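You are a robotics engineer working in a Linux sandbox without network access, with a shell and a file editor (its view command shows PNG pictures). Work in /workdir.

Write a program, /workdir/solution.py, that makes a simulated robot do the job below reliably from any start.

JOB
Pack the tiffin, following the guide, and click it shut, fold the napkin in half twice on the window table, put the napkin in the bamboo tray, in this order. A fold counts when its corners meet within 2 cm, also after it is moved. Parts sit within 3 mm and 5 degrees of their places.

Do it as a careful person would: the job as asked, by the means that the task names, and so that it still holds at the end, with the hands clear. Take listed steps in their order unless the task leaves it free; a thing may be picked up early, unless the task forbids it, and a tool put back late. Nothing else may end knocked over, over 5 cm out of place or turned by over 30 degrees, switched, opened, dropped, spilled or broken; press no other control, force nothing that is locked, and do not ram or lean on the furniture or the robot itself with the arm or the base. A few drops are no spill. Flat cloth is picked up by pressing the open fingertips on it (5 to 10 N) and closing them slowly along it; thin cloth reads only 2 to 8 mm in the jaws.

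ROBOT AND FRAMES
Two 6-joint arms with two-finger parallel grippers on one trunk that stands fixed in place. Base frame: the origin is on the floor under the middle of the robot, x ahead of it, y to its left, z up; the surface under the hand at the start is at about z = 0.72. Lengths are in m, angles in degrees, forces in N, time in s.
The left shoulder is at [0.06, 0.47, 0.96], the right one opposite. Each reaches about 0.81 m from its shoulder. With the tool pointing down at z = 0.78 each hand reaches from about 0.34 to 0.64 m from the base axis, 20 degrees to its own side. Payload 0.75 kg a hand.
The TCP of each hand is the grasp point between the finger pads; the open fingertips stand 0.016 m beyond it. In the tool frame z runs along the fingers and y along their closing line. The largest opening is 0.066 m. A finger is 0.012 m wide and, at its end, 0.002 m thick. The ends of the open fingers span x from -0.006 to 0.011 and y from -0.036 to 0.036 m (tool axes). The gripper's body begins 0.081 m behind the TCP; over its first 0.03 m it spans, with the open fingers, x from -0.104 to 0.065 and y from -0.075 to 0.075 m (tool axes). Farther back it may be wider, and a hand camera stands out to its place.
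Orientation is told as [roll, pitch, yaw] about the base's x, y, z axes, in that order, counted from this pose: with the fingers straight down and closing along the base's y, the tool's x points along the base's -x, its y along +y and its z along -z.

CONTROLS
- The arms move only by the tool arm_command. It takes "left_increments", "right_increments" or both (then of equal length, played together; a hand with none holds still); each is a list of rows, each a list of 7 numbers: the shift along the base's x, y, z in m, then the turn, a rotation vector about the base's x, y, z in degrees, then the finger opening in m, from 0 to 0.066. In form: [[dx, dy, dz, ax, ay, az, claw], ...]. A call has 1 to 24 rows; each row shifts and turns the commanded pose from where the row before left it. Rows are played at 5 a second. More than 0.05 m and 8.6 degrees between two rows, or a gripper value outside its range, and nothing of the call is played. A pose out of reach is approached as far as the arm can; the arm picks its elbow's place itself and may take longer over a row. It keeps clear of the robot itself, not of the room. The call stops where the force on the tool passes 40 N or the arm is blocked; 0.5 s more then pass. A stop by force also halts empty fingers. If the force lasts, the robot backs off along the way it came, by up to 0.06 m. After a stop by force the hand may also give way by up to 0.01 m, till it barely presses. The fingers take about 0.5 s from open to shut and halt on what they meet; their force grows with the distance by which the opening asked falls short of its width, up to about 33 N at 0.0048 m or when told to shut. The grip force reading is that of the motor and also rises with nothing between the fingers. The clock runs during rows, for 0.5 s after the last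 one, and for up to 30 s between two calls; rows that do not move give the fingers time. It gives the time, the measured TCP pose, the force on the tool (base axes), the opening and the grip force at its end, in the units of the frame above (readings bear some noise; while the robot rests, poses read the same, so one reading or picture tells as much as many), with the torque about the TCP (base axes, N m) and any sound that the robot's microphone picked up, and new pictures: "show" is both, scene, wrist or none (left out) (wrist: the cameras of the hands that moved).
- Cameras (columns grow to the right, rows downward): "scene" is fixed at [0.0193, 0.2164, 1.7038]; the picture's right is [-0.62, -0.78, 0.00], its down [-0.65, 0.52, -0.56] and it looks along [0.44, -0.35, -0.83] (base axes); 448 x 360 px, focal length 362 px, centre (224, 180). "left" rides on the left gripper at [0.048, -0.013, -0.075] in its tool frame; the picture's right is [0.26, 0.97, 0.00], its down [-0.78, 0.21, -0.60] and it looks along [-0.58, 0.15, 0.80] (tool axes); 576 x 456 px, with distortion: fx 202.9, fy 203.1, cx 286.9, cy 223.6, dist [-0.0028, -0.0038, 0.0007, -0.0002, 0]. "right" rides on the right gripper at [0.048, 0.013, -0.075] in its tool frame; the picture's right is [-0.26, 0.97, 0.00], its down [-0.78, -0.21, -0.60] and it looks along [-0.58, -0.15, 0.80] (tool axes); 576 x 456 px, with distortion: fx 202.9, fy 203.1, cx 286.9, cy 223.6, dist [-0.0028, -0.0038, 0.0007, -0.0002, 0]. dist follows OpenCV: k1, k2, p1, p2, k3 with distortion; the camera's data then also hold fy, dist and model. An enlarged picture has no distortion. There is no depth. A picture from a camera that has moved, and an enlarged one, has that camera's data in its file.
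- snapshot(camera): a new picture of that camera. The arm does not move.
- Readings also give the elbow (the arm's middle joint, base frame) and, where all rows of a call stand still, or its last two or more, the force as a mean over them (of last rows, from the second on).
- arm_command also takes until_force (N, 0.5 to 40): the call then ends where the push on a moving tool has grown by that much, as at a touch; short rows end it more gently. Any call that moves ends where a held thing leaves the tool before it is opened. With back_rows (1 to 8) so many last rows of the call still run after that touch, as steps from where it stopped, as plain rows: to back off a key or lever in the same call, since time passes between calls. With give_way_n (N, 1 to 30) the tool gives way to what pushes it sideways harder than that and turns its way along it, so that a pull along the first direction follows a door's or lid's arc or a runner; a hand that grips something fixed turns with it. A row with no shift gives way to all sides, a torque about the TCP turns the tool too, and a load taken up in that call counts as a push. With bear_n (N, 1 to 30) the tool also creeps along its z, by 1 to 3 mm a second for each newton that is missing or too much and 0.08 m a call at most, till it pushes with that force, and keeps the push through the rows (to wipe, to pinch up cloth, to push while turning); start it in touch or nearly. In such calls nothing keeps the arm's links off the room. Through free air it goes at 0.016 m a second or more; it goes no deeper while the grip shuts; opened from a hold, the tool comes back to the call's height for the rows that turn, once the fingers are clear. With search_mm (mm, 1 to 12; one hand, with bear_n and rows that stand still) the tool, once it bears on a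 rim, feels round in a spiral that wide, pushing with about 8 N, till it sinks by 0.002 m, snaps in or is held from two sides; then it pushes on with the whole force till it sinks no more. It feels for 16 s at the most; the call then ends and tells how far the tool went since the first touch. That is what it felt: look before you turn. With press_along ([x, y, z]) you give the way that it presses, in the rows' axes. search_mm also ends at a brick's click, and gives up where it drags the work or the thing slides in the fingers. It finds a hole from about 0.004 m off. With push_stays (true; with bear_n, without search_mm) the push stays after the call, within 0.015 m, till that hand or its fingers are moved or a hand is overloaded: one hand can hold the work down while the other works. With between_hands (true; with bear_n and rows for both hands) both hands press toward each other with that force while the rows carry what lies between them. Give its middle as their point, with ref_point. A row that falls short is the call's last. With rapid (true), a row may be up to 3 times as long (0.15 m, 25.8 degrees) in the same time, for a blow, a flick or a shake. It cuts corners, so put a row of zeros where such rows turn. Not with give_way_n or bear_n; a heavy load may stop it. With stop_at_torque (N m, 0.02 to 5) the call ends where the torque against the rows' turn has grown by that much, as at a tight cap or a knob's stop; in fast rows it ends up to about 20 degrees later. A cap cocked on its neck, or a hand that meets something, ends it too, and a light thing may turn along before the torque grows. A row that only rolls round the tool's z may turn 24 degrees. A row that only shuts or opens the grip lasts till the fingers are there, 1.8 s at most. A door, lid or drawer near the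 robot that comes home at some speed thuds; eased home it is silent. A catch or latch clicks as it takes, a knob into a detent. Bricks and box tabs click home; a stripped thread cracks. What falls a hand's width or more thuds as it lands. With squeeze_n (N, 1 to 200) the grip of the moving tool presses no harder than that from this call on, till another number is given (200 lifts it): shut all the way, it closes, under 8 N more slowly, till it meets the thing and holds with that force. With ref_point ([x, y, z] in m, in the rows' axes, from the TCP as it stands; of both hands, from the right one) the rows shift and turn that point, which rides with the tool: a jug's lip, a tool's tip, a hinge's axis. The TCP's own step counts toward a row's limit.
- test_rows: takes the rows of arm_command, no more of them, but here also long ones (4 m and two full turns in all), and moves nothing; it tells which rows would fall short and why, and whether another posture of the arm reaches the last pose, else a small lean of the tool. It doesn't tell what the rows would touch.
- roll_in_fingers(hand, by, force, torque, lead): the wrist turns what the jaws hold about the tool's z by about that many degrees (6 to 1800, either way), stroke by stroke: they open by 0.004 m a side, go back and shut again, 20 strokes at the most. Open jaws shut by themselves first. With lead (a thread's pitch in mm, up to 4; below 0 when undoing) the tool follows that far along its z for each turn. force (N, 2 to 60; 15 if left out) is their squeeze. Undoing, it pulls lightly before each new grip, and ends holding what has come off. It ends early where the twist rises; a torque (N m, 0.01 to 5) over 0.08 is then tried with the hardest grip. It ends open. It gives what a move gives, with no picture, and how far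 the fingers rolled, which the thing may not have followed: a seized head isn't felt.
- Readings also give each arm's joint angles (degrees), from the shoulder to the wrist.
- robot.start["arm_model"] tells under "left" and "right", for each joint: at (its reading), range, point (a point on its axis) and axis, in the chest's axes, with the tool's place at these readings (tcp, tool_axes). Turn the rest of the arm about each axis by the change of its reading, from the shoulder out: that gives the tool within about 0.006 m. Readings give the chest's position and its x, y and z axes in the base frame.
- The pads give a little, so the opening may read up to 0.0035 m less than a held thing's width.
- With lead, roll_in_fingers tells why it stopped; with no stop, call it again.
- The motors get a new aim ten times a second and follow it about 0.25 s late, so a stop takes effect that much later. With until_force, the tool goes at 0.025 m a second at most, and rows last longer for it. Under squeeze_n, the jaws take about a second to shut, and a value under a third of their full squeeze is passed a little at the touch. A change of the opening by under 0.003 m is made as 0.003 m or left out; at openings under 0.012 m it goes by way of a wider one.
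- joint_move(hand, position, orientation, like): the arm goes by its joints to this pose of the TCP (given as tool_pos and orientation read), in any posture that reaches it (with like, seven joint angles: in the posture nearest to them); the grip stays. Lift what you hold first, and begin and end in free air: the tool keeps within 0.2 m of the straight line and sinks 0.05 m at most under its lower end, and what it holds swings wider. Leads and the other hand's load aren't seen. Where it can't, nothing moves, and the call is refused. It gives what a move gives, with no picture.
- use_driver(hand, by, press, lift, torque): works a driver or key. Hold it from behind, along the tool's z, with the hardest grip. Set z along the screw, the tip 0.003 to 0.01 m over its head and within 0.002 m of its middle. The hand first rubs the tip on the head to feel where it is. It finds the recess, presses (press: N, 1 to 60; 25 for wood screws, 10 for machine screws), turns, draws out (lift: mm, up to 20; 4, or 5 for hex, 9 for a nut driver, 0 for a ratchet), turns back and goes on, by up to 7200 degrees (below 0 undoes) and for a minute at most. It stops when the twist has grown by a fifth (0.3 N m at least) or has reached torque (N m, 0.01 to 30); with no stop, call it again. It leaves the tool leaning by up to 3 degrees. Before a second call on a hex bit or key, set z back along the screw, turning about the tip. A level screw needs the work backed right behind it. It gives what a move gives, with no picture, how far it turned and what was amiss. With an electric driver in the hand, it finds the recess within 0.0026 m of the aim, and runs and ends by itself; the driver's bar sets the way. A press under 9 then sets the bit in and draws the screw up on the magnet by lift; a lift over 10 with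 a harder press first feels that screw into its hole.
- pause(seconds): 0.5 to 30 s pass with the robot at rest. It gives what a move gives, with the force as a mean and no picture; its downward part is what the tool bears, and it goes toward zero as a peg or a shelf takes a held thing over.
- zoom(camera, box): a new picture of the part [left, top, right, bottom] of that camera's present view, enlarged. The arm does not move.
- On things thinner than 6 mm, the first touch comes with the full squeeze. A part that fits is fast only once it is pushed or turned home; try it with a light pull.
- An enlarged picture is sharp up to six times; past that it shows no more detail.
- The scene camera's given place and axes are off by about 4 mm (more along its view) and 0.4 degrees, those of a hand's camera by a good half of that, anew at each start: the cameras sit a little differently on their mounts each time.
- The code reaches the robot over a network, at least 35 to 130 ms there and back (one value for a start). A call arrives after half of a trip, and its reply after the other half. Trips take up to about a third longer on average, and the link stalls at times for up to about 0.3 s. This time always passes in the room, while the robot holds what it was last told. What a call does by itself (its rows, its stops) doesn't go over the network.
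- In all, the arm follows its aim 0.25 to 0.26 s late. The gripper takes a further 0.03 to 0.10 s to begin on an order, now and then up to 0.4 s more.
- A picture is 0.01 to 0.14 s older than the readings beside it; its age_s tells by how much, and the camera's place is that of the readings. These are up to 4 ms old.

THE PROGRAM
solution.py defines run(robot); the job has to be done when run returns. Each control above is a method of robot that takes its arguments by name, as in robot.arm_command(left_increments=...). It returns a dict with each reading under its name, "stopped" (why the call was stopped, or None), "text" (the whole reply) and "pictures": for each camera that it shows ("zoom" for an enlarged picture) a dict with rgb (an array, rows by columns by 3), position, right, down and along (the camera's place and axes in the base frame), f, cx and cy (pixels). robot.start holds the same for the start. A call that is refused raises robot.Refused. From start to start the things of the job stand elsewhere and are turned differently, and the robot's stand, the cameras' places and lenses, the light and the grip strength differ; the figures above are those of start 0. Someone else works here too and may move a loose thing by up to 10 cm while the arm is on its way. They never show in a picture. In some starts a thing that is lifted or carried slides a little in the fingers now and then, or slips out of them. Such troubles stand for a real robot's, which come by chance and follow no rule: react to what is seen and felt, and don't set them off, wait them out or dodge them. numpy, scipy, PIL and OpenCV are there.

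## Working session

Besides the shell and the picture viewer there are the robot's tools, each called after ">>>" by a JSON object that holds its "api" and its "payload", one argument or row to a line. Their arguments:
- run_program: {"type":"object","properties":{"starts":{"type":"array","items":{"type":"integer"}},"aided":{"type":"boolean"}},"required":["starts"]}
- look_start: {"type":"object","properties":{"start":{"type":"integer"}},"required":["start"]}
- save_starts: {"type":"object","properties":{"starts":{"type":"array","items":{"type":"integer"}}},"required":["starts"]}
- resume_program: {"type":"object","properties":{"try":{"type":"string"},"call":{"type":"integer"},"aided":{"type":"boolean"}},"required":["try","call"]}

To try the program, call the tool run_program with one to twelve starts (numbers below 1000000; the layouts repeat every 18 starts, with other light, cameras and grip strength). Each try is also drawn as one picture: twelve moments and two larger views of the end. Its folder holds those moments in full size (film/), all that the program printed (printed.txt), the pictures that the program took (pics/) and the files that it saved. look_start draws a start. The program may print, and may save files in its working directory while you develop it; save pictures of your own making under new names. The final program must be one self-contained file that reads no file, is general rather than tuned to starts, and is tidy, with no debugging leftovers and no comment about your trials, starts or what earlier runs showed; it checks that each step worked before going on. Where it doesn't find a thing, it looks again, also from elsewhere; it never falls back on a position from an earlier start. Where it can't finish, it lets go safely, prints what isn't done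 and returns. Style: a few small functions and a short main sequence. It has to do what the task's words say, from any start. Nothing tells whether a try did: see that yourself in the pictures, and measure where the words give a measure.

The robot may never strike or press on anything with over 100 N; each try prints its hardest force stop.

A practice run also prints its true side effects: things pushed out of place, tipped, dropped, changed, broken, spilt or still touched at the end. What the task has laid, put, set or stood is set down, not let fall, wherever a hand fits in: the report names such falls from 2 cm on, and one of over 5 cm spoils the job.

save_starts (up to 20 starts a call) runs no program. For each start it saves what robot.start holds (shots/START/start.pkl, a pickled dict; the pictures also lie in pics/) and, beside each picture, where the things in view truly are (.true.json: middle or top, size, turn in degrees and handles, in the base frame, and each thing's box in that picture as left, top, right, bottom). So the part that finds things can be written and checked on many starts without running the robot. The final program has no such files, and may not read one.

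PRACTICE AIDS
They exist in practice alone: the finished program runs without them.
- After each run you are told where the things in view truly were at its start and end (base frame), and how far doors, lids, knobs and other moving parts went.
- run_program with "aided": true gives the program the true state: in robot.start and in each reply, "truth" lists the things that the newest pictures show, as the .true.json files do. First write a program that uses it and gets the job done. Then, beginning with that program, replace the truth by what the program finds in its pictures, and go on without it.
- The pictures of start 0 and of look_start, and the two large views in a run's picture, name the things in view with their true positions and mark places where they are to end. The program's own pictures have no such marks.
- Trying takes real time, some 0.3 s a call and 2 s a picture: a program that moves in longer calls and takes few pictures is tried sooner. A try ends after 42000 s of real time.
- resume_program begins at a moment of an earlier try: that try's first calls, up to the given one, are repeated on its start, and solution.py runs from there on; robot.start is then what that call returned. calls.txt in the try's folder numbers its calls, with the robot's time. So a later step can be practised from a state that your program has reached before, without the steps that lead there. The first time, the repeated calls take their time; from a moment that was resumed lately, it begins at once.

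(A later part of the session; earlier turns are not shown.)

```bash
cd /workdir && ls && ls old | tail -30
```

```text
T0.pkl
__pycache__
a.png
a.py
an1.py
an10.py
an11.py
an12.py
an13.py
an14.py
an15.py
an16.py
an17.py
an18.py
an19.py
an2.py
an20.py
an21.py
an22.py
an23.py
an24.py
an25.py
an26.py
an27.py
an28.py
an29.py
an3.py
an30.py
an31.py
an32.py
an33.py
an34.py
an35.py
an36.py
an37.py
an38.py
an39.py
an4.py
an40.py
an41.py
an42.py
an43.py
an44.py
an45.py
an46.py
an47.py
an48.py
an49.py
an5.py
an50.py
an51.py
an52.py
an53.py
an54.py
an55.py
an56.py
an57.py
an58.py
an59.py
an6.py
an60.py
an61.py
an62.py
an63.py
an64.py
an65.py
an66.py
an67.py
an68.py
an69.py
an7.py
an8.py
an9.py
an90.py
an91.py
an92.py
an93.py
an94.py
an95.py
an96.py
an97.py
an98.py
build.sh
callof.py
cm.py
data
dbg.py
det.py
dev.py
dry.py
f1
f2
feas.py
final.sh
fit0.pkl
fit0.py
food.py
from.txt
head0.py
k.txt
kin.py
lib.py
lp.py
lv.py
mkstate.py
mont.py
napviews.py
nv
off.py
old
pics
plot.py
prof.pkl
ridges.pkl
roti.py
runs
sheet.py
shots
sk.py
solution.py
src
st.txt
start0
sv.py
t.py
t1.py
t10.py
t11.py
t12.py
t13.py
t14.py
t15.py
t16.py
t17.py
t18.py
t19.py
t2.py
t20.py
t21.py
t22.py
t23.py
t24.py
t25.py
t26.py
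t27.py
t28.py
t29.py
t3.py
t30.py
t31.py
t32.py
t33.py
t34.py
t35.py
t36.py
t37.py
t38.py
t39.py
t4.py
t40.py
t41.py
t42.py
t43.py
t44.py
t45.py
t46.py
t47.py
t48.py
t49.py
t5.py
t51.py
t52.py
t53.py
t54.py
t55.py
t56.py
t57.py
t58.py
t59.py
t6.py
t60.py
t61.py
t62.py
t63.py
t7.py
t70.py
t71.py
t72.py
t73.py
t74.py
t75.py
t76.py
t77.py
t78.py
t79.py
t8.py
t80.py
t81.py
t82.py
t83.py
t84.py
t85.py
t86.py
t87.py
t88.py
t89.py
t9.py
t90.py
t_c.py
t_collect.py
t_common.py
t_h.py
t_nap.py
t_naph.py
t_tif.py
tdry.py
unused.py
v
var.txt
vc.py
vw.py
70_napkin_B4.py
70_napkin_C.py
70_napkin_C0.py
70_napkin_D.py
70_napkin_E.py
70_napkin_F.py
70_napkin_G.py
70_napkin_H.py
70_napkin_I.py
70_napkin_J.py
70_napkin_K.py
70_napkin_L.py
70_napkin_M.py
70_napkin_N.py
70_napkin_O.py
70_napkin_P.py
70_napkin_Q.py
70_napkin_R.py
70_napkin_S.py
70_napkin_T.py
70_napkin_U.py
70_napkin_V.py
70_napkin_W.py
final_173.py
final_174.py
final_181.py
final_193.py
final_198.py
final_204.py
final_228.py
```

```bash
cd /workdir && diff old/final_204.py old/final_228.py; wc old/final_204.py; ls -d */228* 228* 2>/dev/null
```

```text
1272c1272
< LIFT = ((0, 0.04, 0.1), (0.045, 0.1, 0.4), (0.083, 0.156, 0.7), (0.115, 0.125, 0.7), (0.107, 0.1, 0.6), (0.08, 0.07, 0.25))
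---
> LIFT = ((0.007, 0.04, 0.1), (0.054, 0.1, 0.4), (0.092, 0.156, 0.7), (0.124, 0.135, 0.7), (0.116, 0.1, 0.6), (0.089, 0.07, 0.25))
1274c1274,1275
< DESCENT = ((0, 0.07, 0.25, 0.24), (0.013, 0.038, 0.31, 0.24), (0.019, 0.007, 0.36, 0.14))   # inward, height, lean, lag
---
> BEND = 0.015                                   # the slack that the held corner needs to stand upright
> DESCENT = ((0, 0.07, 0.25, 0.24), (0.013, 0.038, 0.31, 0.24), (0.018, 0.007, 0.36, 0.14))   # inward, height, lean, lag
1631c1632
<             return sweep({arm: [pose(ahead + 0.015 * share, 0.005, 1.45 - 1.15 * share) for share in (0, 0.5, 1)]}, 0.01)
---
>             return sweep({arm: [pose(ahead + BEND * share, 0.005, 1.45 - 1.15 * share) for share in (0, 0.5, 1)]}, 0.01)
1638c1639
<     """Press on the far end and draw the napkin back on to the table, the held corner following."""
---
>     """Press on the far end and draw the napkin back on to the table. The held corner follows clear of it, or its layers shift."""
1643,1644c1644,1646
<     ends = {right: (beside(goal, SECOND_WAY, 0.23, 0.075), hand_pose(np.pi / 2, 0.1, np.pi / 2)),
<             left: (beside(goal, SECOND_WAY, STUB, INSET), hand_pose(SECOND_WAY + np.pi / 2, 0.25, SECOND_WAY))}
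---
>     held = beside(goal, SECOND_WAY, STUB + BEND, INSET)
>     ends = {right: (held + 0.99 * turn((SECOND_WAY - way) * UP) @ (right.tip - left.tip), hand_pose(np.pi / 2, 0.1, np.pi / 2)),
>             left: (held, hand_pose(SECOND_WAY + np.pi / 2, 0.25, SECOND_WAY))}
1647c1649
<         rows = {}
---
>         rows, rises = {}, {right: 0, left: TABLE_Z + 0.03 - left.tip[2]}   # the push sinks both hands
1650c1652
<             rows[arm] = [[*at(pos - arm.pos, 0) / 6, *np.degrees(turn_between(arm.rot, rot)) / 6, arm.opening]] * 6
---
>             rows[arm] = [[*at(pos - arm.pos, rises[arm]) / 6, *np.degrees(turn_between(arm.rot, rot)) / 6, arm.opening]] * 6
1653d1654
<     lift_off([left], 0.006)
1713c1714
<         spot = beside(far, way, -0.008 - height, inward)              # on this slope the flap neither pleats nor drags
---
>         spot = beside(far, way, -0.01 - height, inward)               # on this slope the flap neither pleats nor drags
1729,1730c1730,1731
<     draw_back(left, right, corner, way, beside(np.array([max(near + 0.02, 0.295), 0.108, 0]), SECOND_WAY, 0, -NAPKIN / 2))
<     way, corner = SECOND_WAY, beside(left.tip, SECOND_WAY, -STUB, -INSET)
---
>     draw_back(left, right, corner, way, beside(np.array([max(near + 0.017, 0.292), 0.113, 0]), SECOND_WAY, 0, -NAPKIN / 2))
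>     way, corner = SECOND_WAY, beside(left.tip, SECOND_WAY, -STUB - BEND, -INSET)
 1865 12339 94389 old/final_204.py
runs/228_start270
runs/228_start271
runs/228_start272
runs/228_start273
runs/228_start274
runs/228_start275
runs/228_start276
runs/228_start277
runs/228_start278
runs/228_start279
runs/228_start280
runs/228_start281
```

```bash
cd /workdir; cp src/70_napkin.py old/70_napkin_X.py; cp old/70_napkin_U.py src/70_napkin.py; ./final.sh; cmp solution.py old/final_204.py && echo same; python3 unused.py; cat runs/228_start279/printed.txt; ls runs/228_start279; ls runs/228_start279/pics | tail -60
```

```text
0
1865 solution.py
same
undefined []
unused globals []
long 6 163
napkin: the napkin's edge is not in sight; trying again
Not done: put the napkin in the tray (the napkin does not lie folded in the tray)
calls.txt
film
film.png
pics
printed.txt
solution.py
590_right.json
590_right.png
612_right.json
612_right.png
626_right.json
626_right.png
628_right.json
628_right.png
632_left.json
632_left.png
634_left.json
634_left.png
637_left.json
637_left.png
639_left.json
639_left.png
641_left.json
641_left.png
645_left.json
645_left.png
647_left.json
647_left.png
651_left.json
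651_left.png
652_right.json
652_right.png
666_left.json
666_left.png
667_right.json
667_right.png
669_left.json
669_left.png
670_right.json
670_right.png
684_left.json
684_left.png
686_left.json
686_left.png
688_left.json
688_left.png
690_left.json
690_left.png
711_left.json
711_left.png
750_right.json
750_right.png
764_left.json
764_left.png
766_left.json
766_left.png
768_left.json
768_left.png
770_left.json
770_left.png
793_left.json
793_left.png
824_right.json
824_right.png
837_right.json
837_right.png
```

```bash
cd /workdir && cat src/70_napkin.py
```

```text
# ---------------------------------------------------------------- the napkin

NAPKIN, CHECKS = 0.26, 0.028                   # its side, and the period of its pattern
TABLE_EDGE = 0.22                              # from the board's middle to the table's near edge
PRESS = dict(bear_n=9, press_along=[0, 0, -1])
LIGHT_PRESS = dict(PRESS, bear_n=4)

# The first fold: the opening for the pinch, where the crease is laid, from which way, and the path (way, height, lean).
RIDGE, FIRST_END, FIRST_WAY = 0.035, np.array([0.372, 0.018, TABLE_Z]), np.radians(-160)
BRUSH = ((-0.185, 0.145, 0.25), (-0.18, 0.13, 0.25), (-0.1, 0.105, 0.25), (-0.06, 0.085, 0.25), (-0.02, 0.055, 0.2), (0, 0.014, 0.15))

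# The second fold: its way, the hands' leans from each other, and the path that lifts the hem (backward, height, lean).
SECOND_WAY, APART = np.radians(-60), (-0.33, 0.56)
LIFT = ((0, 0.04, 0.1), (0.045, 0.1, 0.4), (0.083, 0.156, 0.7), (0.115, 0.125, 0.7), (0.107, 0.1, 0.6), (0.08, 0.07, 0.25))
STUB, INSET, SPAN = 0.021, 0.013, 0.067        # the left fingertips: from the hem, from the open edge, from the right ones
DESCENT = ((0, 0.07, 0.25, 0.24), (0.013, 0.038, 0.31, 0.24), (0.019, 0.007, 0.36, 0.14))   # inward, height, lean, lag

# The path that draws the napkin into the tray (from its middle, height, lean).
INTO_TRAY = ((-0.16, 0.18, 0), (-0.15, 0.127, 0), (-0.1, 0.087, 0.1), (-0.06, 0.057, 0.2), (-0.02, 0.037, 0.3),
             (0.025, 0.012, 0.4), (0.04, 0.009, 0.7))

# The rectangle round the napkin. Once folded, its axes point away from the open corner, the first one near these bearings.
Box = namedtuple("Box", "middle sides angle axes")
BEARINGS = (0.0, FIRST_WAY, np.radians(148))


class Cloth:
    """Where some views show the napkin, on a plan round a point."""

    def __init__(self, views, centre, half=0.16, z=TABLE_Z + 0.002):
        self.plan = Plan(centre[:2], half, 0.001)
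        votes = sum(self.vote(view, z) for view in views)
        mask = cv2.morphologyEx(np.uint8(votes > 0), cv2.MORPH_OPEN, disc(2))
        _, patches, sizes, _ = cv2.connectedComponentsWithStats(cv2.morphologyEx(mask, cv2.MORPH_CLOSE, disc(4)))
        self.mask = (patches > 0) & (sizes[patches, cv2.CC_STAT_AREA] > 1000)
        self.points = self.plan.xy[self.mask]
        if not len(self.points):
            raise Mishap("the napkin is not in sight")
        rim = self.mask & (cv2.dilate(np.uint8((votes < 0) & ~self.mask), disc(1)) > 0)
        slope = np.stack(np.gradient(cv2.GaussianBlur(np.float32(self.mask), (0, 0), 3)), -1)
        self.rim, self.outward = self.plan.xy[rim], -unit(slope[rim] + 1e-9)

    def vote(self, view, z):
        """Above 0 for cloth (red checks, and what is not as yellow as wood beside them), below 0 for none."""
        rgb, seen = self.plan.lay(view, view.rgb, z)
        red, green, blue = np.moveaxis(rgb, 2, 0)
        total = rgb.sum(2) + 20
        seen = (seen > 0.5) & (total > 0.3 * np.percentile(total, 95))
        yellow = (green - blue) / total
        checks = cv2.erode(np.uint8(seen & ((red - 2 * green + blue) / total > 0.1)), disc(2))
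        if checks.sum() < 50:
            return -1.0 * seen
        near = cv2.dilate(checks, disc(26)) > 0
        pale = np.median(yellow[seen & (cv2.morphologyEx(checks, cv2.MORPH_CLOSE, disc(14)) > 0)])
        wood = np.float32(seen & (yellow > pale + 0.025))
        around = cv2.blur(yellow * wood, (61, 61)) / (cv2.blur(wood, (61, 61)) + 1e-6)
        cloth = near & (yellow < pale + np.maximum(0.025, 0.5 * (around - pale)))
        return seen * np.where(cloth | (checks > 0), 1.0, -0.9)

    def recentre(self, box):
        """A box's middle, moved so that its sides lie on the edges in sight."""
        middle = box.middle
        for axis, half in zip(box.axes, box.sides / 2):
            facing, along = self.outward @ axis[:2], (self.rim - middle[:2]) @ axis[:2]
            shifts = [np.median(along[sign * facing > 0.9]) - sign * half for sign in (1, -1) if (sign * facing > 0.9).sum() > 25]
            if shifts:                                                # where the checks fade in the glare, an edge is false
                middle = middle + axis * (np.mean(shifts) if np.ptp(shifts) < 0.015 else min(shifts, key=abs))
        return middle

    def box(self, near):
        """The rectangle that fits it, with its first axis near a bearing."""
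        angle = near + wrap(np.angle(((self.outward @ [1, 1j]) ** 4).sum()) / 4 - near, np.pi / 2)
        axes = turn(angle * UP).T[:2]
        along = self.points @ axes[:, :2].T
        low, high = np.percentile(along, [5, 95], axis=0)
        return Box(at((low + high) / 2 @ axes, TABLE_Z), (high - low) / 0.9, angle, axes)


def redness(view, point, ahead, steps, across):
    """How red the table looks, whether it is seen, and whether it glares white, on a grid of steps ahead of a point and across."""
    grid = at(point, TABLE_Z + 0.001) + steps[:, None, None] * ahead + across[:, None] * np.cross(UP, ahead)
    pixels = view.project(grid)
    rgb = sample(view.rgb, pixels)
    return rgb @ [1, -2, 1] / (rgb.sum(2) + 20), sample(view.free, pixels) > 0.5, rgb.min(2) > 190


def stripes(view, point, ahead, span):
    """How far a point lies past the beginning of a red stripe, judged from the checks within a span of it."""
    steps, across = np.arange(-span, span, 0.001), np.arange(-0.03, 0.03, 0.001)
    red, seen, _ = redness(view, point, ahead, steps, across)
    phases = 2 * np.pi / CHECKS * np.stack(np.meshgrid(steps, across, indexing="ij"), -1)[seen]
    waves = np.linalg.lstsq(np.c_[np.sin(phases), np.cos(phases), np.ones(len(phases))], red[seen], rcond=None)[0]
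    return np.arctan2(waves[2], waves[0]) * CHECKS / (2 * np.pi)


def hem(view, point, outward):
    """How far outward of a point the checks end."""
    steps, across = np.arange(-0.045, 0.045, 0.001), np.arange(-0.021, 0.021, 0.001)
    red, seen, white = redness(view, point, outward, steps, across)
    red, count = np.minimum(red, 0.12), seen.sum(1, keepdims=True) + 1e-6
    pattern = (np.abs(red - (red * seen).sum(1, keepdims=True) / count) * seen / count).sum(1)
    clear, least = count[:, 0] > 26, np.where(white.mean(1) > 0.6, 0.001, -0.005)   # glare blanks the pale stripes
    last = np.cumsum(clear * np.clip(pattern - 0.018, least, 0.008)).argmax()
    if not 5 < last < len(steps) - 4 or not clear[last - 2:last + 4].all():
        raise Mishap("the napkin's edge is not in sight")
    return steps[last]


def weave(view, point, way):
    """The bearing, near a guess, along which the checks run round a point."""
    steps, ways = np.arange(-0.036, 0.0361, 0.002), way + np.radians(np.arange(-20, 20.1, 0.5))
    red, seen, _ = redness(view, point, heading(0), steps, steps)
    places, red = np.stack(np.meshgrid(steps, steps, indexing="ij"), -1)[seen], np.minimum(red[seen], 0.12)
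    strength = sum(np.abs((red - red.mean()) @ np.exp(2j * np.pi / CHECKS * places @ [np.cos(ways + a), np.sin(ways + a)])) for a in (0, np.pi / 2))
    return ways[strength.argmax()]


def find_corner(view, corner, way, end):
    """An open corner near a guess, at the far (1) or near (-1) end of the doubled napkin; and the way that this lies."""
    for _ in range(2):
        way = weave(view, corner - 0.04 * (end * heading(way) + heading(way + np.pi / 2)), way)
        outwards = end * heading(way), heading(way + np.pi / 2)
        for outward, other in (outwards, outwards[::-1]):
            corner = corner + outward * hem(view, corner - 0.026 * other, outward)
    return corner, way


@cache
def table_edge(arm):
    """A point of the table's free left edge, and its bearing: a line that two views show at the same place."""
    plan, slants, arm.opening = Plan((0.45, 0.32), (0.12, 0.08), 0.001), np.radians(np.arange(-4, 4.1, 0.5)), OPEN
    for x in (0.38, 0.43):
        scores = []
        for y, z in ((0.2, 0.93), (0.28, 0.9)):
            arm.move(*arm.reaching(np.array([x, y, z]), hand_pose(0)))
            view = look(arm)
            layers, seen = plan.lay(view, view.layers, TABLE_Z)
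            step = np.minimum(np.linalg.norm(np.gradient(layers, axis=1), axis=2), 0.1) * cv2.erode(seen, disc(2))
            i, j = np.indices(step.shape)
            scores.append([map_coordinates(step, [i, j + slant * (i - len(i) // 2)], order=1).mean(0) for slant in slants])
        score = np.min(scores, 0)
        k, j = np.unravel_index(score.argmax(), score.shape)
        DEBUG("table", plan.xy[len(i) // 2, j], slants[k], score.max() / np.median(score))
        if score.max() > 4 * np.median(score):
            return at(plan.xy[len(i) // 2, j], TABLE_Z), slants[k]
    raise Trouble("the table's edge is not to be found")


def folds(box):
    """How often the napkin is folded, by its size; None if it lies in no such shape."""
    for count, sides in enumerate(((1, 1), (0.5, 1), (0.5, 0.5))):
        if np.abs(box.sides - NAPKIN * np.array(sides)).max() < 0.03:
            return count


def survey(arm, guess):
    """The napkin's box from two views of one hand, taken over it; and the first view."""
    arm.opening = OPEN
    for elsewhere in ([0.4, -0.05], [0.4, 0.2], [0.55, 0.1], [0.3, 0.05], [0.45, 0.1]):
        views = []
        for yaw in (0.0, -np.pi / 2):
            spot = arm.shoulder + limited(at(guess - 0.03 * heading(yaw) - arm.shoulder, 0), 0.56)
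            arm.move(*arm.reaching(at(spot, TABLE_Z + 0.22), hand_pose(yaw)))
            views.append(look(arm))
        centre, guess = guess, at(elsewhere, TABLE_Z)
        with suppress(Mishap):
            cloth = Cloth(views, centre, 0.33)
            box = cloth.box(BEARINGS[folds(cloth.box(FIRST_WAY)) or 0])
            DEBUG("survey", box)
            if gap(box.middle, centre) < 0.08:
                return box, views[0]
            guess = box.middle
    raise Trouble("the napkin is not to be found")


def hover(poses, box, red):
    """Bring the hands over their poses, and correct these by the edges and the stripes seen from there."""
    for arm, (pos, rot) in poses.items():
        arm.move(*arm.reaching(pos + rot @ TIP + 0.18 * UP, rot))
    settle({arm: arm.reaching(pos + rot @ TIP + 0.09 * UP, rot) for arm, (pos, rot) in poses.items()}, 0.01)
    better = {}
    for arm, (pos, rot) in poses.items():
        view = look(arm)
        shift = Cloth([view], arm.tip, 0.19).recentre(box) - box.middle
        DEBUG("hover", {arm: shift})
        if np.linalg.norm(shift) > 0.025:
            raise Mishap("the napkin has moved")
        better[arm] = pos + shift - red * stripes(view, pos + shift + rot @ TIP, red, 0.042), rot
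    return better


def lift_off(arms, height):
    """Take the push off pressing hands and raise them straight up."""
    goals = {arm: arm.pos + height * UP for arm in arms}
    play({arm: [[*0.004 * unit(at(arm.pos - arm.shoulder, 0)) + 0.012 * UP, 0, 0, 0, arm.opening]] for arm in arms})
    for _ in range(16):
        if low := [arm for arm in arms if arm.pos[2] < goals[arm][2] - 0.0015]:
            play({arm: [[*at(0.5 * (goals[arm] - arm.pos), max(0.003, height / 2)), 0, 0, 0, arm.opening]] for arm in low})


def rock(slopes, push):
    """Turn pressed hands about their fingertips till the lines between these have such slopes; give the slopes and heights."""
    rows = {}
    for arm, slope in slopes.items():
        spin = (slope - arm.rot[2, 1]) * np.cross(arm.rot[:, 1], UP)
        rows[arm] = [[*np.cross(arm.rot @ TIP, spin), *np.degrees(spin), arm.opening]] + [[0] * 6 + [arm.opening]] * 2
    play(rows, **push)
    return np.array([(arm.rot[2, 1], arm.tip[2]) for arm in slopes]).T


def even_out(arms, push, tilt):
    """Rock pressed hands to feel where they stand lowest, on both fingertips, and leave them so or tilted from there."""
    (up, first), (down, second) = [rock(dict.fromkeys(arms, slope), push) for slope in (0.055, -0.055)]
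    level = np.clip((up + down) / 2 - (first - second) / [arm.opening + 0.004 for arm in arms], -0.04, 0.04) + tilt
    for _ in range(3):
        if np.abs(rock(dict(zip(arms, level)), push)[0] - level).max() < 0.005:
            break
    DEBUG("level", arms, level)


def press_on(poses, push=PRESS, tilt=0.0):
    """Set the open fingertips on the cloth at these poses and, unless tilt is None, level them."""
    creep = {arm: 0.004 * unit(at(pos - arm.shoulder, 0)) for arm, (pos, _) in poses.items()}
    for height in (0.03, 0.014):
        settle({arm: (pos - creep[arm] + height * UP, rot) for arm, (pos, rot) in poses.items()}, height / 8)
    play({arm: [[*-creep[arm] / 9, 0, 0, 0, arm.opening]] * 9 for arm in poses}, **push)
    if tilt is not None:
        even_out(poses, push, tilt)


def press_astride(poses, red):
    """Press the fingertips on, evenly on both sides of a middle line where a red stripe begins."""
    for tolerance in (0.003, 0.0035, 0.004, CHECKS):
        press_on(poses)
        misses = {arm: stripes(look(arm), arm.tip, red, 0.042) for arm in poses}
        DEBUG("pressed", misses)
        poses = {arm: (pos - 0.7 * misses[arm] * red, rot) for arm, (pos, rot) in poses.items() if abs(misses[arm]) > tolerance}
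        if not poses:
            return
        lift_off(poses, 0.016)


def stroke(openings):
    """Move each hand's pressed fingertips through its openings."""
    play({arm: [[0] * 6 + [width] for width in widths] for arm, widths in openings.items()}, **PRESS)
    for arm, widths in openings.items():
        arm.opening = widths[-1]


def pinch_layer(arms):
    """With the fingertips pressed on, pinch up a single layer."""
    stroke({arm: [*np.arange(arm.opening - 0.004, 0.0105, -0.004), 0, 0, 0] for arm in arms})
    for _ in range(3):
        if halted := [arm for arm in arms if arm.width > 0.004]:
            DEBUG("shut", arms, [])
            stroke({arm: (0.026, 0.026, 0, 0, 0) for arm in halted})
    DEBUG("shut", arms, [])


def good_ridge(arm, red):
    """Whether a pinch has taken up as much cloth as it should."""
    view = look(arm)
    behind, ahead = (wrap(stripes(view, arm.tip + side * 0.04 * red, red, 0.021) - side * 0.056, CHECKS) for side in (-1, 1))
    DEBUG("gathered", arm, behind, ahead, 0)
    return arm.width > 0.0008 and abs(ahead - behind) < 0.007


def carry(holds, ahead, places, step=0.02):
    """Take what the hands hold through places: each a point for its middle, a turn and a backward lean. Give the last poses.

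    holds gives each hand's fingertips and orientation for the middle at the origin and no turn. The hands
    lean, also for their reach, about the held crease, which lies across the bearing `ahead`.
    """
    ways = {arm: [] for arm in holds}
    for point, spin, lean in places:
        for arm, (tip, rot) in holds.items():
            tip, toward = point + turn(spin * UP) @ tip, ahead + spin
            rot = leaning(-lean, toward) @ turn(spin * UP) @ rot
            ways[arm].append(arm.reaching(tip, rot, toward + np.pi * (heading(toward) @ (tip - arm.shoulder) < 0)))
< truncated lines 282-307 >
...in arms}, 0.01)


def slide_napkin(arm, pose, shift, spin=0.0):
    """Press the open fingertips on the napkin, and draw and turn it on the table."""
    arm.opening, (pos, rot) = OPEN, pose
    arm.move(pos + 0.07 * UP, rot)
    press_on({arm: pose}, LIGHT_PRESS if spin else PRESS)
    DEBUG("see", "on")
    for _ in range(4):
        rest, twist = at(pos + shift - arm.pos, 0), spin - turn_between(rot, arm.rot)[2]
        count = round(max(np.linalg.norm(rest) / 0.008, abs(twist) / 0.07))
        if count:
            play({arm: [[*rest / count, 0, 0, np.degrees(twist) / count, OPEN]] * count}, **LIGHT_PRESS)
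    lift_off([arm], 0.016)
    arm.move(arm.pos + 0.06 * UP)


def line_ends(left, right, box):
    """The hands' poses at both ends of the middle line that runs across the table; None if these are out of easy reach."""
    poses = {}
    for arm, yaw in ((left, box.angle - np.pi / 2), (right, box.angle + np.pi / 2)):
        poses[arm] = pos, rot = arm.reaching(box.middle - heading(yaw) * (box.sides[1] / 2 - 0.017), hand_pose(yaw, 0.21, yaw), yaw)
        if pos[0] < 0.29 or rot[2, 2] > -0.85 or any(arm.posture(pos + rise * UP, rot, 0.08) is None for rise in (0, 0.1)):
            return None
    return poses


def first_fold(left, right, box, red):
    """Pinch both ends of the middle line, let the halves hang together, and draw them toward the robot."""
    poses, left.opening, right.opening = line_ends(left, right, box), RIDGE, RIDGE
    aims = hover(poses, box, red)
    for _ in range(3):
        press_astride(aims, red)
        pinch_layer(aims)
        aims = {arm: aim for arm, aim in aims.items() if not good_ridge(arm, red)}
        if not aims:
            return drape(poses, box.angle + np.pi, FIRST_END, FIRST_WAY)
        stroke(dict.fromkeys(aims, np.arange(0.012, 0.05, 0.006)))
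        lift_off(aims, 0.016)
        for arm in aims:
            arm.grip(RIDGE)
    raise Mishap("the napkin is not in the fingers")


def beside(corner, way, ahead, inward):
    """A point of the doubled napkin: ahead of an open corner along the way that it lies, and inward from its open edge."""
    return at(corner + ahead * heading(way) - inward * heading(way + np.pi / 2), TABLE_Z)


def overhang(arm, box, near, length):
    """Slide the napkin till its left end stands out so far past the table's edge; give its open corner and its way."""
    edge, slant = table_edge(arm)
    out, way = heading(slant + np.pi / 2), slant - np.radians(87)
    goal = edge + (max(near + 0.15, 0.41) - edge[0]) * heading(slant) + length * out
    corner, lies = box.middle - box.sides / 2 @ box.axes, wrap(box.angle + np.pi / 2)
    for slack, droop in ((-0.002, 0.004), (0.004, 0.007), (0.006, 0.009)):
        spot = beside(corner, lies, 0.045, 0.055)
        shift = beside(goal, way, 0.045, 0.055) - spot
        slide_napkin(arm, tip_pose(spot, hand_pose(lies + np.pi)), shift + slack * np.sign(shift @ out) * out, way - lies)
        arm.move(*tip_pose(goal + 0.075 * UP, hand_pose(slant)))
        corner, lies = find_corner(look(arm), goal, way, -1)
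        DEBUG("slid", corner - goal)
        if -droop < (miss := (corner - goal) @ out) < 0.008:          # an end that droops looks shorter than it is
            return corner + max(0, -0.002 - miss) * out, way
    raise Mishap("the napkin does not slide to the table's edge")


def pinch_faces(arm, spot, way):
    """Take all layers that overhang the table by their faces, with the fingertips at spot, and stand the hand up over the table."""
    def pose(ahead, height, lean=1.45):
        return tip_pose(spot + ahead * heading(way) + height * UP, hand_pose(way + np.pi / 2, lean, way))

    arm.opening = 0.06
    arm.move(*pose(-0.06, 0.07))
    arm.move(*pose(-0.05, 0), within=0.002)
    for ahead in (0, -0.004, -0.008):
        arm.move(*pose(ahead, 0.001), step=0.008, within=0.0015)
        arm.grip(0.012, 6, squeeze_n=200)
        arm.grip(0.0)
        arm.grip(0.0)
        DEBUG("face", arm)
        if 0.0005 < arm.width < 0.01:                                 # what is thicker is the table
            return sweep({arm: [pose(ahead + 0.015 * share, 0.005, 1.45 - 1.15 * share) for share in (0, 0.5, 1)]}, 0.01)
        arm.grip(OPEN, 3)
    arm.move(*pose(-0.05, 0))
    raise Mishap("the napkin's corner is not in the fingers")


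def draw_back(left, right, corner, way, goal):
    """Press on the far end and draw the napkin back on to the table, the held corner following."""
    right.opening = 0.04
    pos, rot = right.reaching(beside(corner, way, 0.23, 0.075), hand_pose(way + np.radians(150)))
    right.move(*right.reaching(pos + 0.12 * UP, rot))
    press_on({right: (pos, rot)}, LIGHT_PRESS)
    ends = {right: (beside(goal, SECOND_WAY, 0.23, 0.075), hand_pose(np.pi / 2, 0.1, np.pi / 2)),
            left: (beside(goal, SECOND_WAY, STUB, INSET), hand_pose(SECOND_WAY + np.pi / 2, 0.25, SECOND_WAY))}
    starts = {arm: (arm.tip, arm.rot) for arm in ends}
    for share in (0.25, 0.5, 0.75, 1, 1):
        rows = {}
        for arm, (tip, rot) in starts.items():
            pos, rot = tip_pose(tip + share * (ends[arm][0] - tip), turn(share * turn_between(rot, ends[arm][1])) @ rot)
            rows[arm] = [[*at(pos - arm.pos, 0) / 6, *np.degrees(turn_between(arm.rot, rot)) / 6, arm.opening]] * 6
        play(rows, **LIGHT_PRESS)
    lift_off([right], 0.016)
    lift_off([left], 0.006)
    right.move(*right.reaching(right.tip + 0.07 * UP, right.rot))


def pinch_edge(arm, rot, edge, inward, depth):
    """Stand an edge up in the jaws: one fingertip holds the cloth this deep inside while the other scoops; tell whether it is held."""
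    arm.opening = 0.034
    press_on({arm: tip_pose(edge + (depth - arm.opening / 2) * inward, rot)}, tilt=0.025 * rot[:, 1] @ inward)
    widths = [*np.arange(0.03, 0.0105, -0.004), 0, 0]
    play({arm: [[*0.0025 * inward, 0, 0, 0, width] for width in widths] + [[0] * 7] * 2}, **PRESS)
    arm.opening = 0.0
    lift_off([arm], 0.01)
    DEBUG("raised", arm)
    return 0.0005 < arm.width < 0.003 or arm.width > 0.006            # between these, the edge has doubled over


def pinch_hem(arm, rot, spot, way):
    """Pinch the hem near this point, found by sight."""
    ahead = heading(way)
    for depth in (0.025, 0.029, 0.037):
        arm.opening = OPEN
        arm.move(*arm.reaching(spot + 0.035 * ahead + 0.06 * UP, rot))
        shift = hem(look(arm), beside(spot, way, 0, -0.014), -ahead)
        DEBUG("end", shift)
        if pinch_edge(arm, rot, spot - shift * ahead, ahead, depth):
            return
        arm.grip(0.03, 3)
        arm.move(arm.pos + 0.03 * UP)
    raise Mishap("the napkin's hem is not in the fingers")


def stretching(arm, tip, rot):
    """This pose, or the nearest one that an outstretched arm reaches: leant as far as the table allows, or else higher."""
    for point in tip + np.arange(0, 0.06, 0.004)[:, None] * UP:
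        for lean in np.arange(0, 0.14 + 3 * (point[2] - TABLE_Z), 0.04):
            pose = tip_pose(point, leaning(lean, bearing(tip - arm.shoulder)) @ rot)
            q = arm.posture(*pose, margin=0.06)
            if q is not None and q[2] > 0.7 - lean:
                return pose
    return tip_pose(tip, rot)


def hem_poses(left, right, tip, way, lean, lag=0.0):
    """Both hands' poses on the taut hem, the left fingertips at tip: leant apart, and backward as far as the reach allows.

    The right hand's pinch takes up more cloth. It stays behind by the angle `lag`, which keeps the open side taut.
    """
    rots = [leaning(-lean, way) @ hand_pose(way + np.pi / 2, side, way + np.pi / 2) for side in APART]
    return {left: left.reaching(tip, rots[0], way),
            right: stretching(right, tip - (SPAN + 0.01) * heading(way - lag + np.pi / 2) + 0.002 * UP, rots[1])}


def lay_over(left, right, way):
    """Lift the held hem, which draws the far end nearer, and lay it on that end; give that corner and the way."""
    start, back, way = left.tip, -heading(way - 0.15), way - 0.08
    poses = [hem_poses(left, right, at(start + length * back, TABLE_Z + height), way, lean) for length, height, lean in LIFT]
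    sweep({arm: [both[arm] for both in poses] for arm in (left, right)}, 0.015)
    for inward, height, lean, lag in DESCENT:
        view = look(left)
        points = Cloth([view], left.tip + 0.08 * heading(way), 0.1).points
        far = at(points[(points @ heading(way + np.pi / 4)[:2]).argmax()], TABLE_Z)
        way = weave(view, beside(far, way, -0.04, 0.04), way) if height > 0.01 else way
        DEBUG("far", far, way)
        spot = beside(far, way, -0.008 - height, inward)              # on this slope the flap neither pleats nor drags
        settle(hem_poses(left, right, spot + height * UP, way, lean, lag), 0.002 + height / 20)
    DEBUG("set", left, way)
    return far, way


def slip_out(arm, way, length=0.038):
    """Open a little and withdraw so far forward, so that the standing hem falls that way."""
    for arm.opening, share, rise in ((0.008, 0.18, 0.006), (0.02, 0.42, 0.01), (0.02, 0.4, 0.012)):
        sweep({arm: [arm.reaching(arm.tip + share * length * heading(way) + rise * UP, arm.rot, way)]}, 0.005)
    arm.move(arm.pos + 0.03 * UP, step=0.01)


def second_fold(left, right, box, near):
    """Take the doubled napkin's left end in both hands and lay it on the other end; give its middle."""
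    corner, way = overhang(left, box, near, STUB + 0.004)
    pinch_faces(left, beside(corner, way, STUB, INSET), way)
    draw_back(left, right, corner, way, beside(np.array([max(near + 0.02, 0.295), 0.108, 0]), SECOND_WAY, 0, -NAPKIN / 2))
    way, corner = SECOND_WAY, beside(left.tip, SECOND_WAY, -STUB, -INSET)
    DEBUG("back", corner, way)
    rots = [hand_pose(way + np.pi / 2, side, way + np.pi / 2) for side in APART]
    left.move(*tip_pose(at(left.tip, TABLE_Z + 0.01), rots[0]), step=0.01)
    pinch_hem(right, rots[1], beside(corner, way, 0, INSET + SPAN), way)
    far, way = lay_over(left, right, way)
    slip_out(right, way, 0.022)
    slip_out(left, way)
    DEBUG("up", left, way)
    right.move(*right.reaching(right.tip + 0.03 * UP + 0.08 * heading(way - 0.5), right.rot))
    DEBUG("folded", far, way)
    return beside(far, way, -NAPKIN / 4, NAPKIN / 4)


def hand_over(left, right):
    """Lift the napkin by the held corner and pass it to the right hand, which takes all four layers beside the left."""
    start, steps = left.tip, ([0, -0.01, 0.04], [-0.02, -0.05, 0.12], [-0.02, -0.08, 0.21])
    sweep({left: [left.reaching(start + step, left.rot) for step in steps]}, 0.015)
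    left.move(*tip_pose(np.array([0.4, 0.0, 0.94]), hand_pose(-np.pi / 2, 0.75, -np.pi / 2)), step=0.02, within=0.004)
    (inward, _, down), rot = left.rot.T, left.rot @ turn([0, np.pi / 2, 0])
    right.opening = OPEN
    right.move(*tip_pose(left.tip + 0.013 * down - 0.08 * inward, rot), within=0.003)
    DEBUG("see", "before", right)
    for depth, least in ((0, 0.0024), (0.01, 0.0005)):
        right.move(*tip_pose(left.tip + (0.013 + depth / 3) * down + depth * inward, rot), step=0.01, within=0.0015)
        right.grip(0.0, 6, squeeze_n=200)
        DEBUG("passed", right)
        if right.width > least:
            left.grip(0.014, 2)
            left.move(left.pos - 0.06 * down, step=0.01)
            return park(left)
        right.grip(0.04, 2)
    raise Mishap("the napkin is not in the right hand")


def put_napkin(bench, tray):
    """Draw the hanging napkin over the tray's right rim, lay it flat inside and let go."""
    arm = bench.arm

    def pose(along, height, lean):
        return tip_pose(at(tray.pos + along * heading(way) + 0.022 * heading(way + np.pi / 2), TRAY_FLOOR + height), hand_pose(way - np.pi / 2, -lean, way))

    way = np.pi / 2
    for _ in range(3):
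        place = tray.pos
        arm.move(*pose(0, 0.19, 0), step=0.02)
        if bench.confirm(tray, look(arm)) and gap(place, tray.pos) < 0.03:
            break
    DEBUG("entry", tray)
    way = wrap(tray.yaw, np.pi / 2) + np.pi / 2
    sweep({arm: [pose(*place) for place in INTO_TRAY]}, 0.012)
    settle({arm: pose(*INTO_TRAY[-1])}, 0.003)
    DEBUG("laid", way)
    slip_out(arm, way)
    arm.move(arm.pos + 0.07 * UP)
    DEBUG("stowed", way)


def start_over(left, right, mishap):
    print(f"napkin: {mishap}; trying again")
    DEBUG("mishap", mishap)
    retire(right)
    retire(left)


def fold_napkin(left, right, near):
    """Fold the napkin twice, going by how it is seen to lie; give its box."""
    box, view = survey(left, np.array([near + 0.2, 0.1, TABLE_Z]))
    for _ in range(8):
        guess = box.middle
        if folds(box) is None:
            raise Trouble("the napkin is crumpled")
        if folds(box) == 2:
            return box
        try:
            if folds(box) == 1:
                guess = second_fold(left, right, box, near)
            elif line_ends(left, right, box):
                first_fold(left, right, box, box.axes[0] * np.sign(CHECKS / 4 - abs(stripes(view, box.middle, box.axes[0], 0.1))))
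                guess = FIRST_END - 0.06 * heading(FIRST_WAY)
            else:
                guess = np.array([max(0.39, near + 0.16), 0.08, TABLE_Z])
                shift = guess - box.middle
                slide_napkin(left, left.reaching(box.middle + 0.07 * unit(shift), hand_pose(wrap(bearing(shift), np.pi))), shift)
        except Mishap as mishap:
            start_over(left, right, mishap)
        park(right)
        box, view = survey(left, guess)
    raise Trouble("the napkin does not let itself be folded")


def fetch_napkin(left, right, box, near):
    """Take the folded napkin by its four corners at the table's edge, and pass it to the right hand."""
    for _ in range(3):
        guess = box.middle
        try:
            corner, way = overhang(left, box, near, STUB + 0.007)
            guess = beside(corner, way, NAPKIN / 4, NAPKIN / 4)
            pinch_faces(left, beside(corner, way, STUB + 0.003, 0.027), way)
            return hand_over(left, right)
        except Mishap as mishap:
            start_over(left, right, mishap)
        box, _ = survey(left, guess)
        if folds(box) != 2:
            break
    raise Trouble("the folded napkin cannot be taken")


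def stow_napkin(bench):
    """Lay the held napkin in the tray, and see that it lies folded and well inside."""
    arm, (tray,) = bench.arm, bench.all("tray")
    put_napkin(bench, tray)
    for _ in range(3):
        view = look_down(bench, tray.pos, TRAY_FLOOR + 0.17)
        bench.confirm(tray, view)
        box = Cloth([view], tray.pos, 0.11, TRAY_FLOOR + 0.004).box(tray.yaw)
        shift = at(tray.pos - box.middle, 0)
        DEBUG("in tray", box, shift)
        if folds(box) != 2:
            break
        if np.abs(box.axes @ shift).max() < 0.025:
            return
        slide_napkin(arm, arm.reaching(at(box.middle + 0.03 * unit(shift), TRAY_FLOOR), arm.rot), shift)
    raise Trouble("the napkin does not lie folded in the tray")
```

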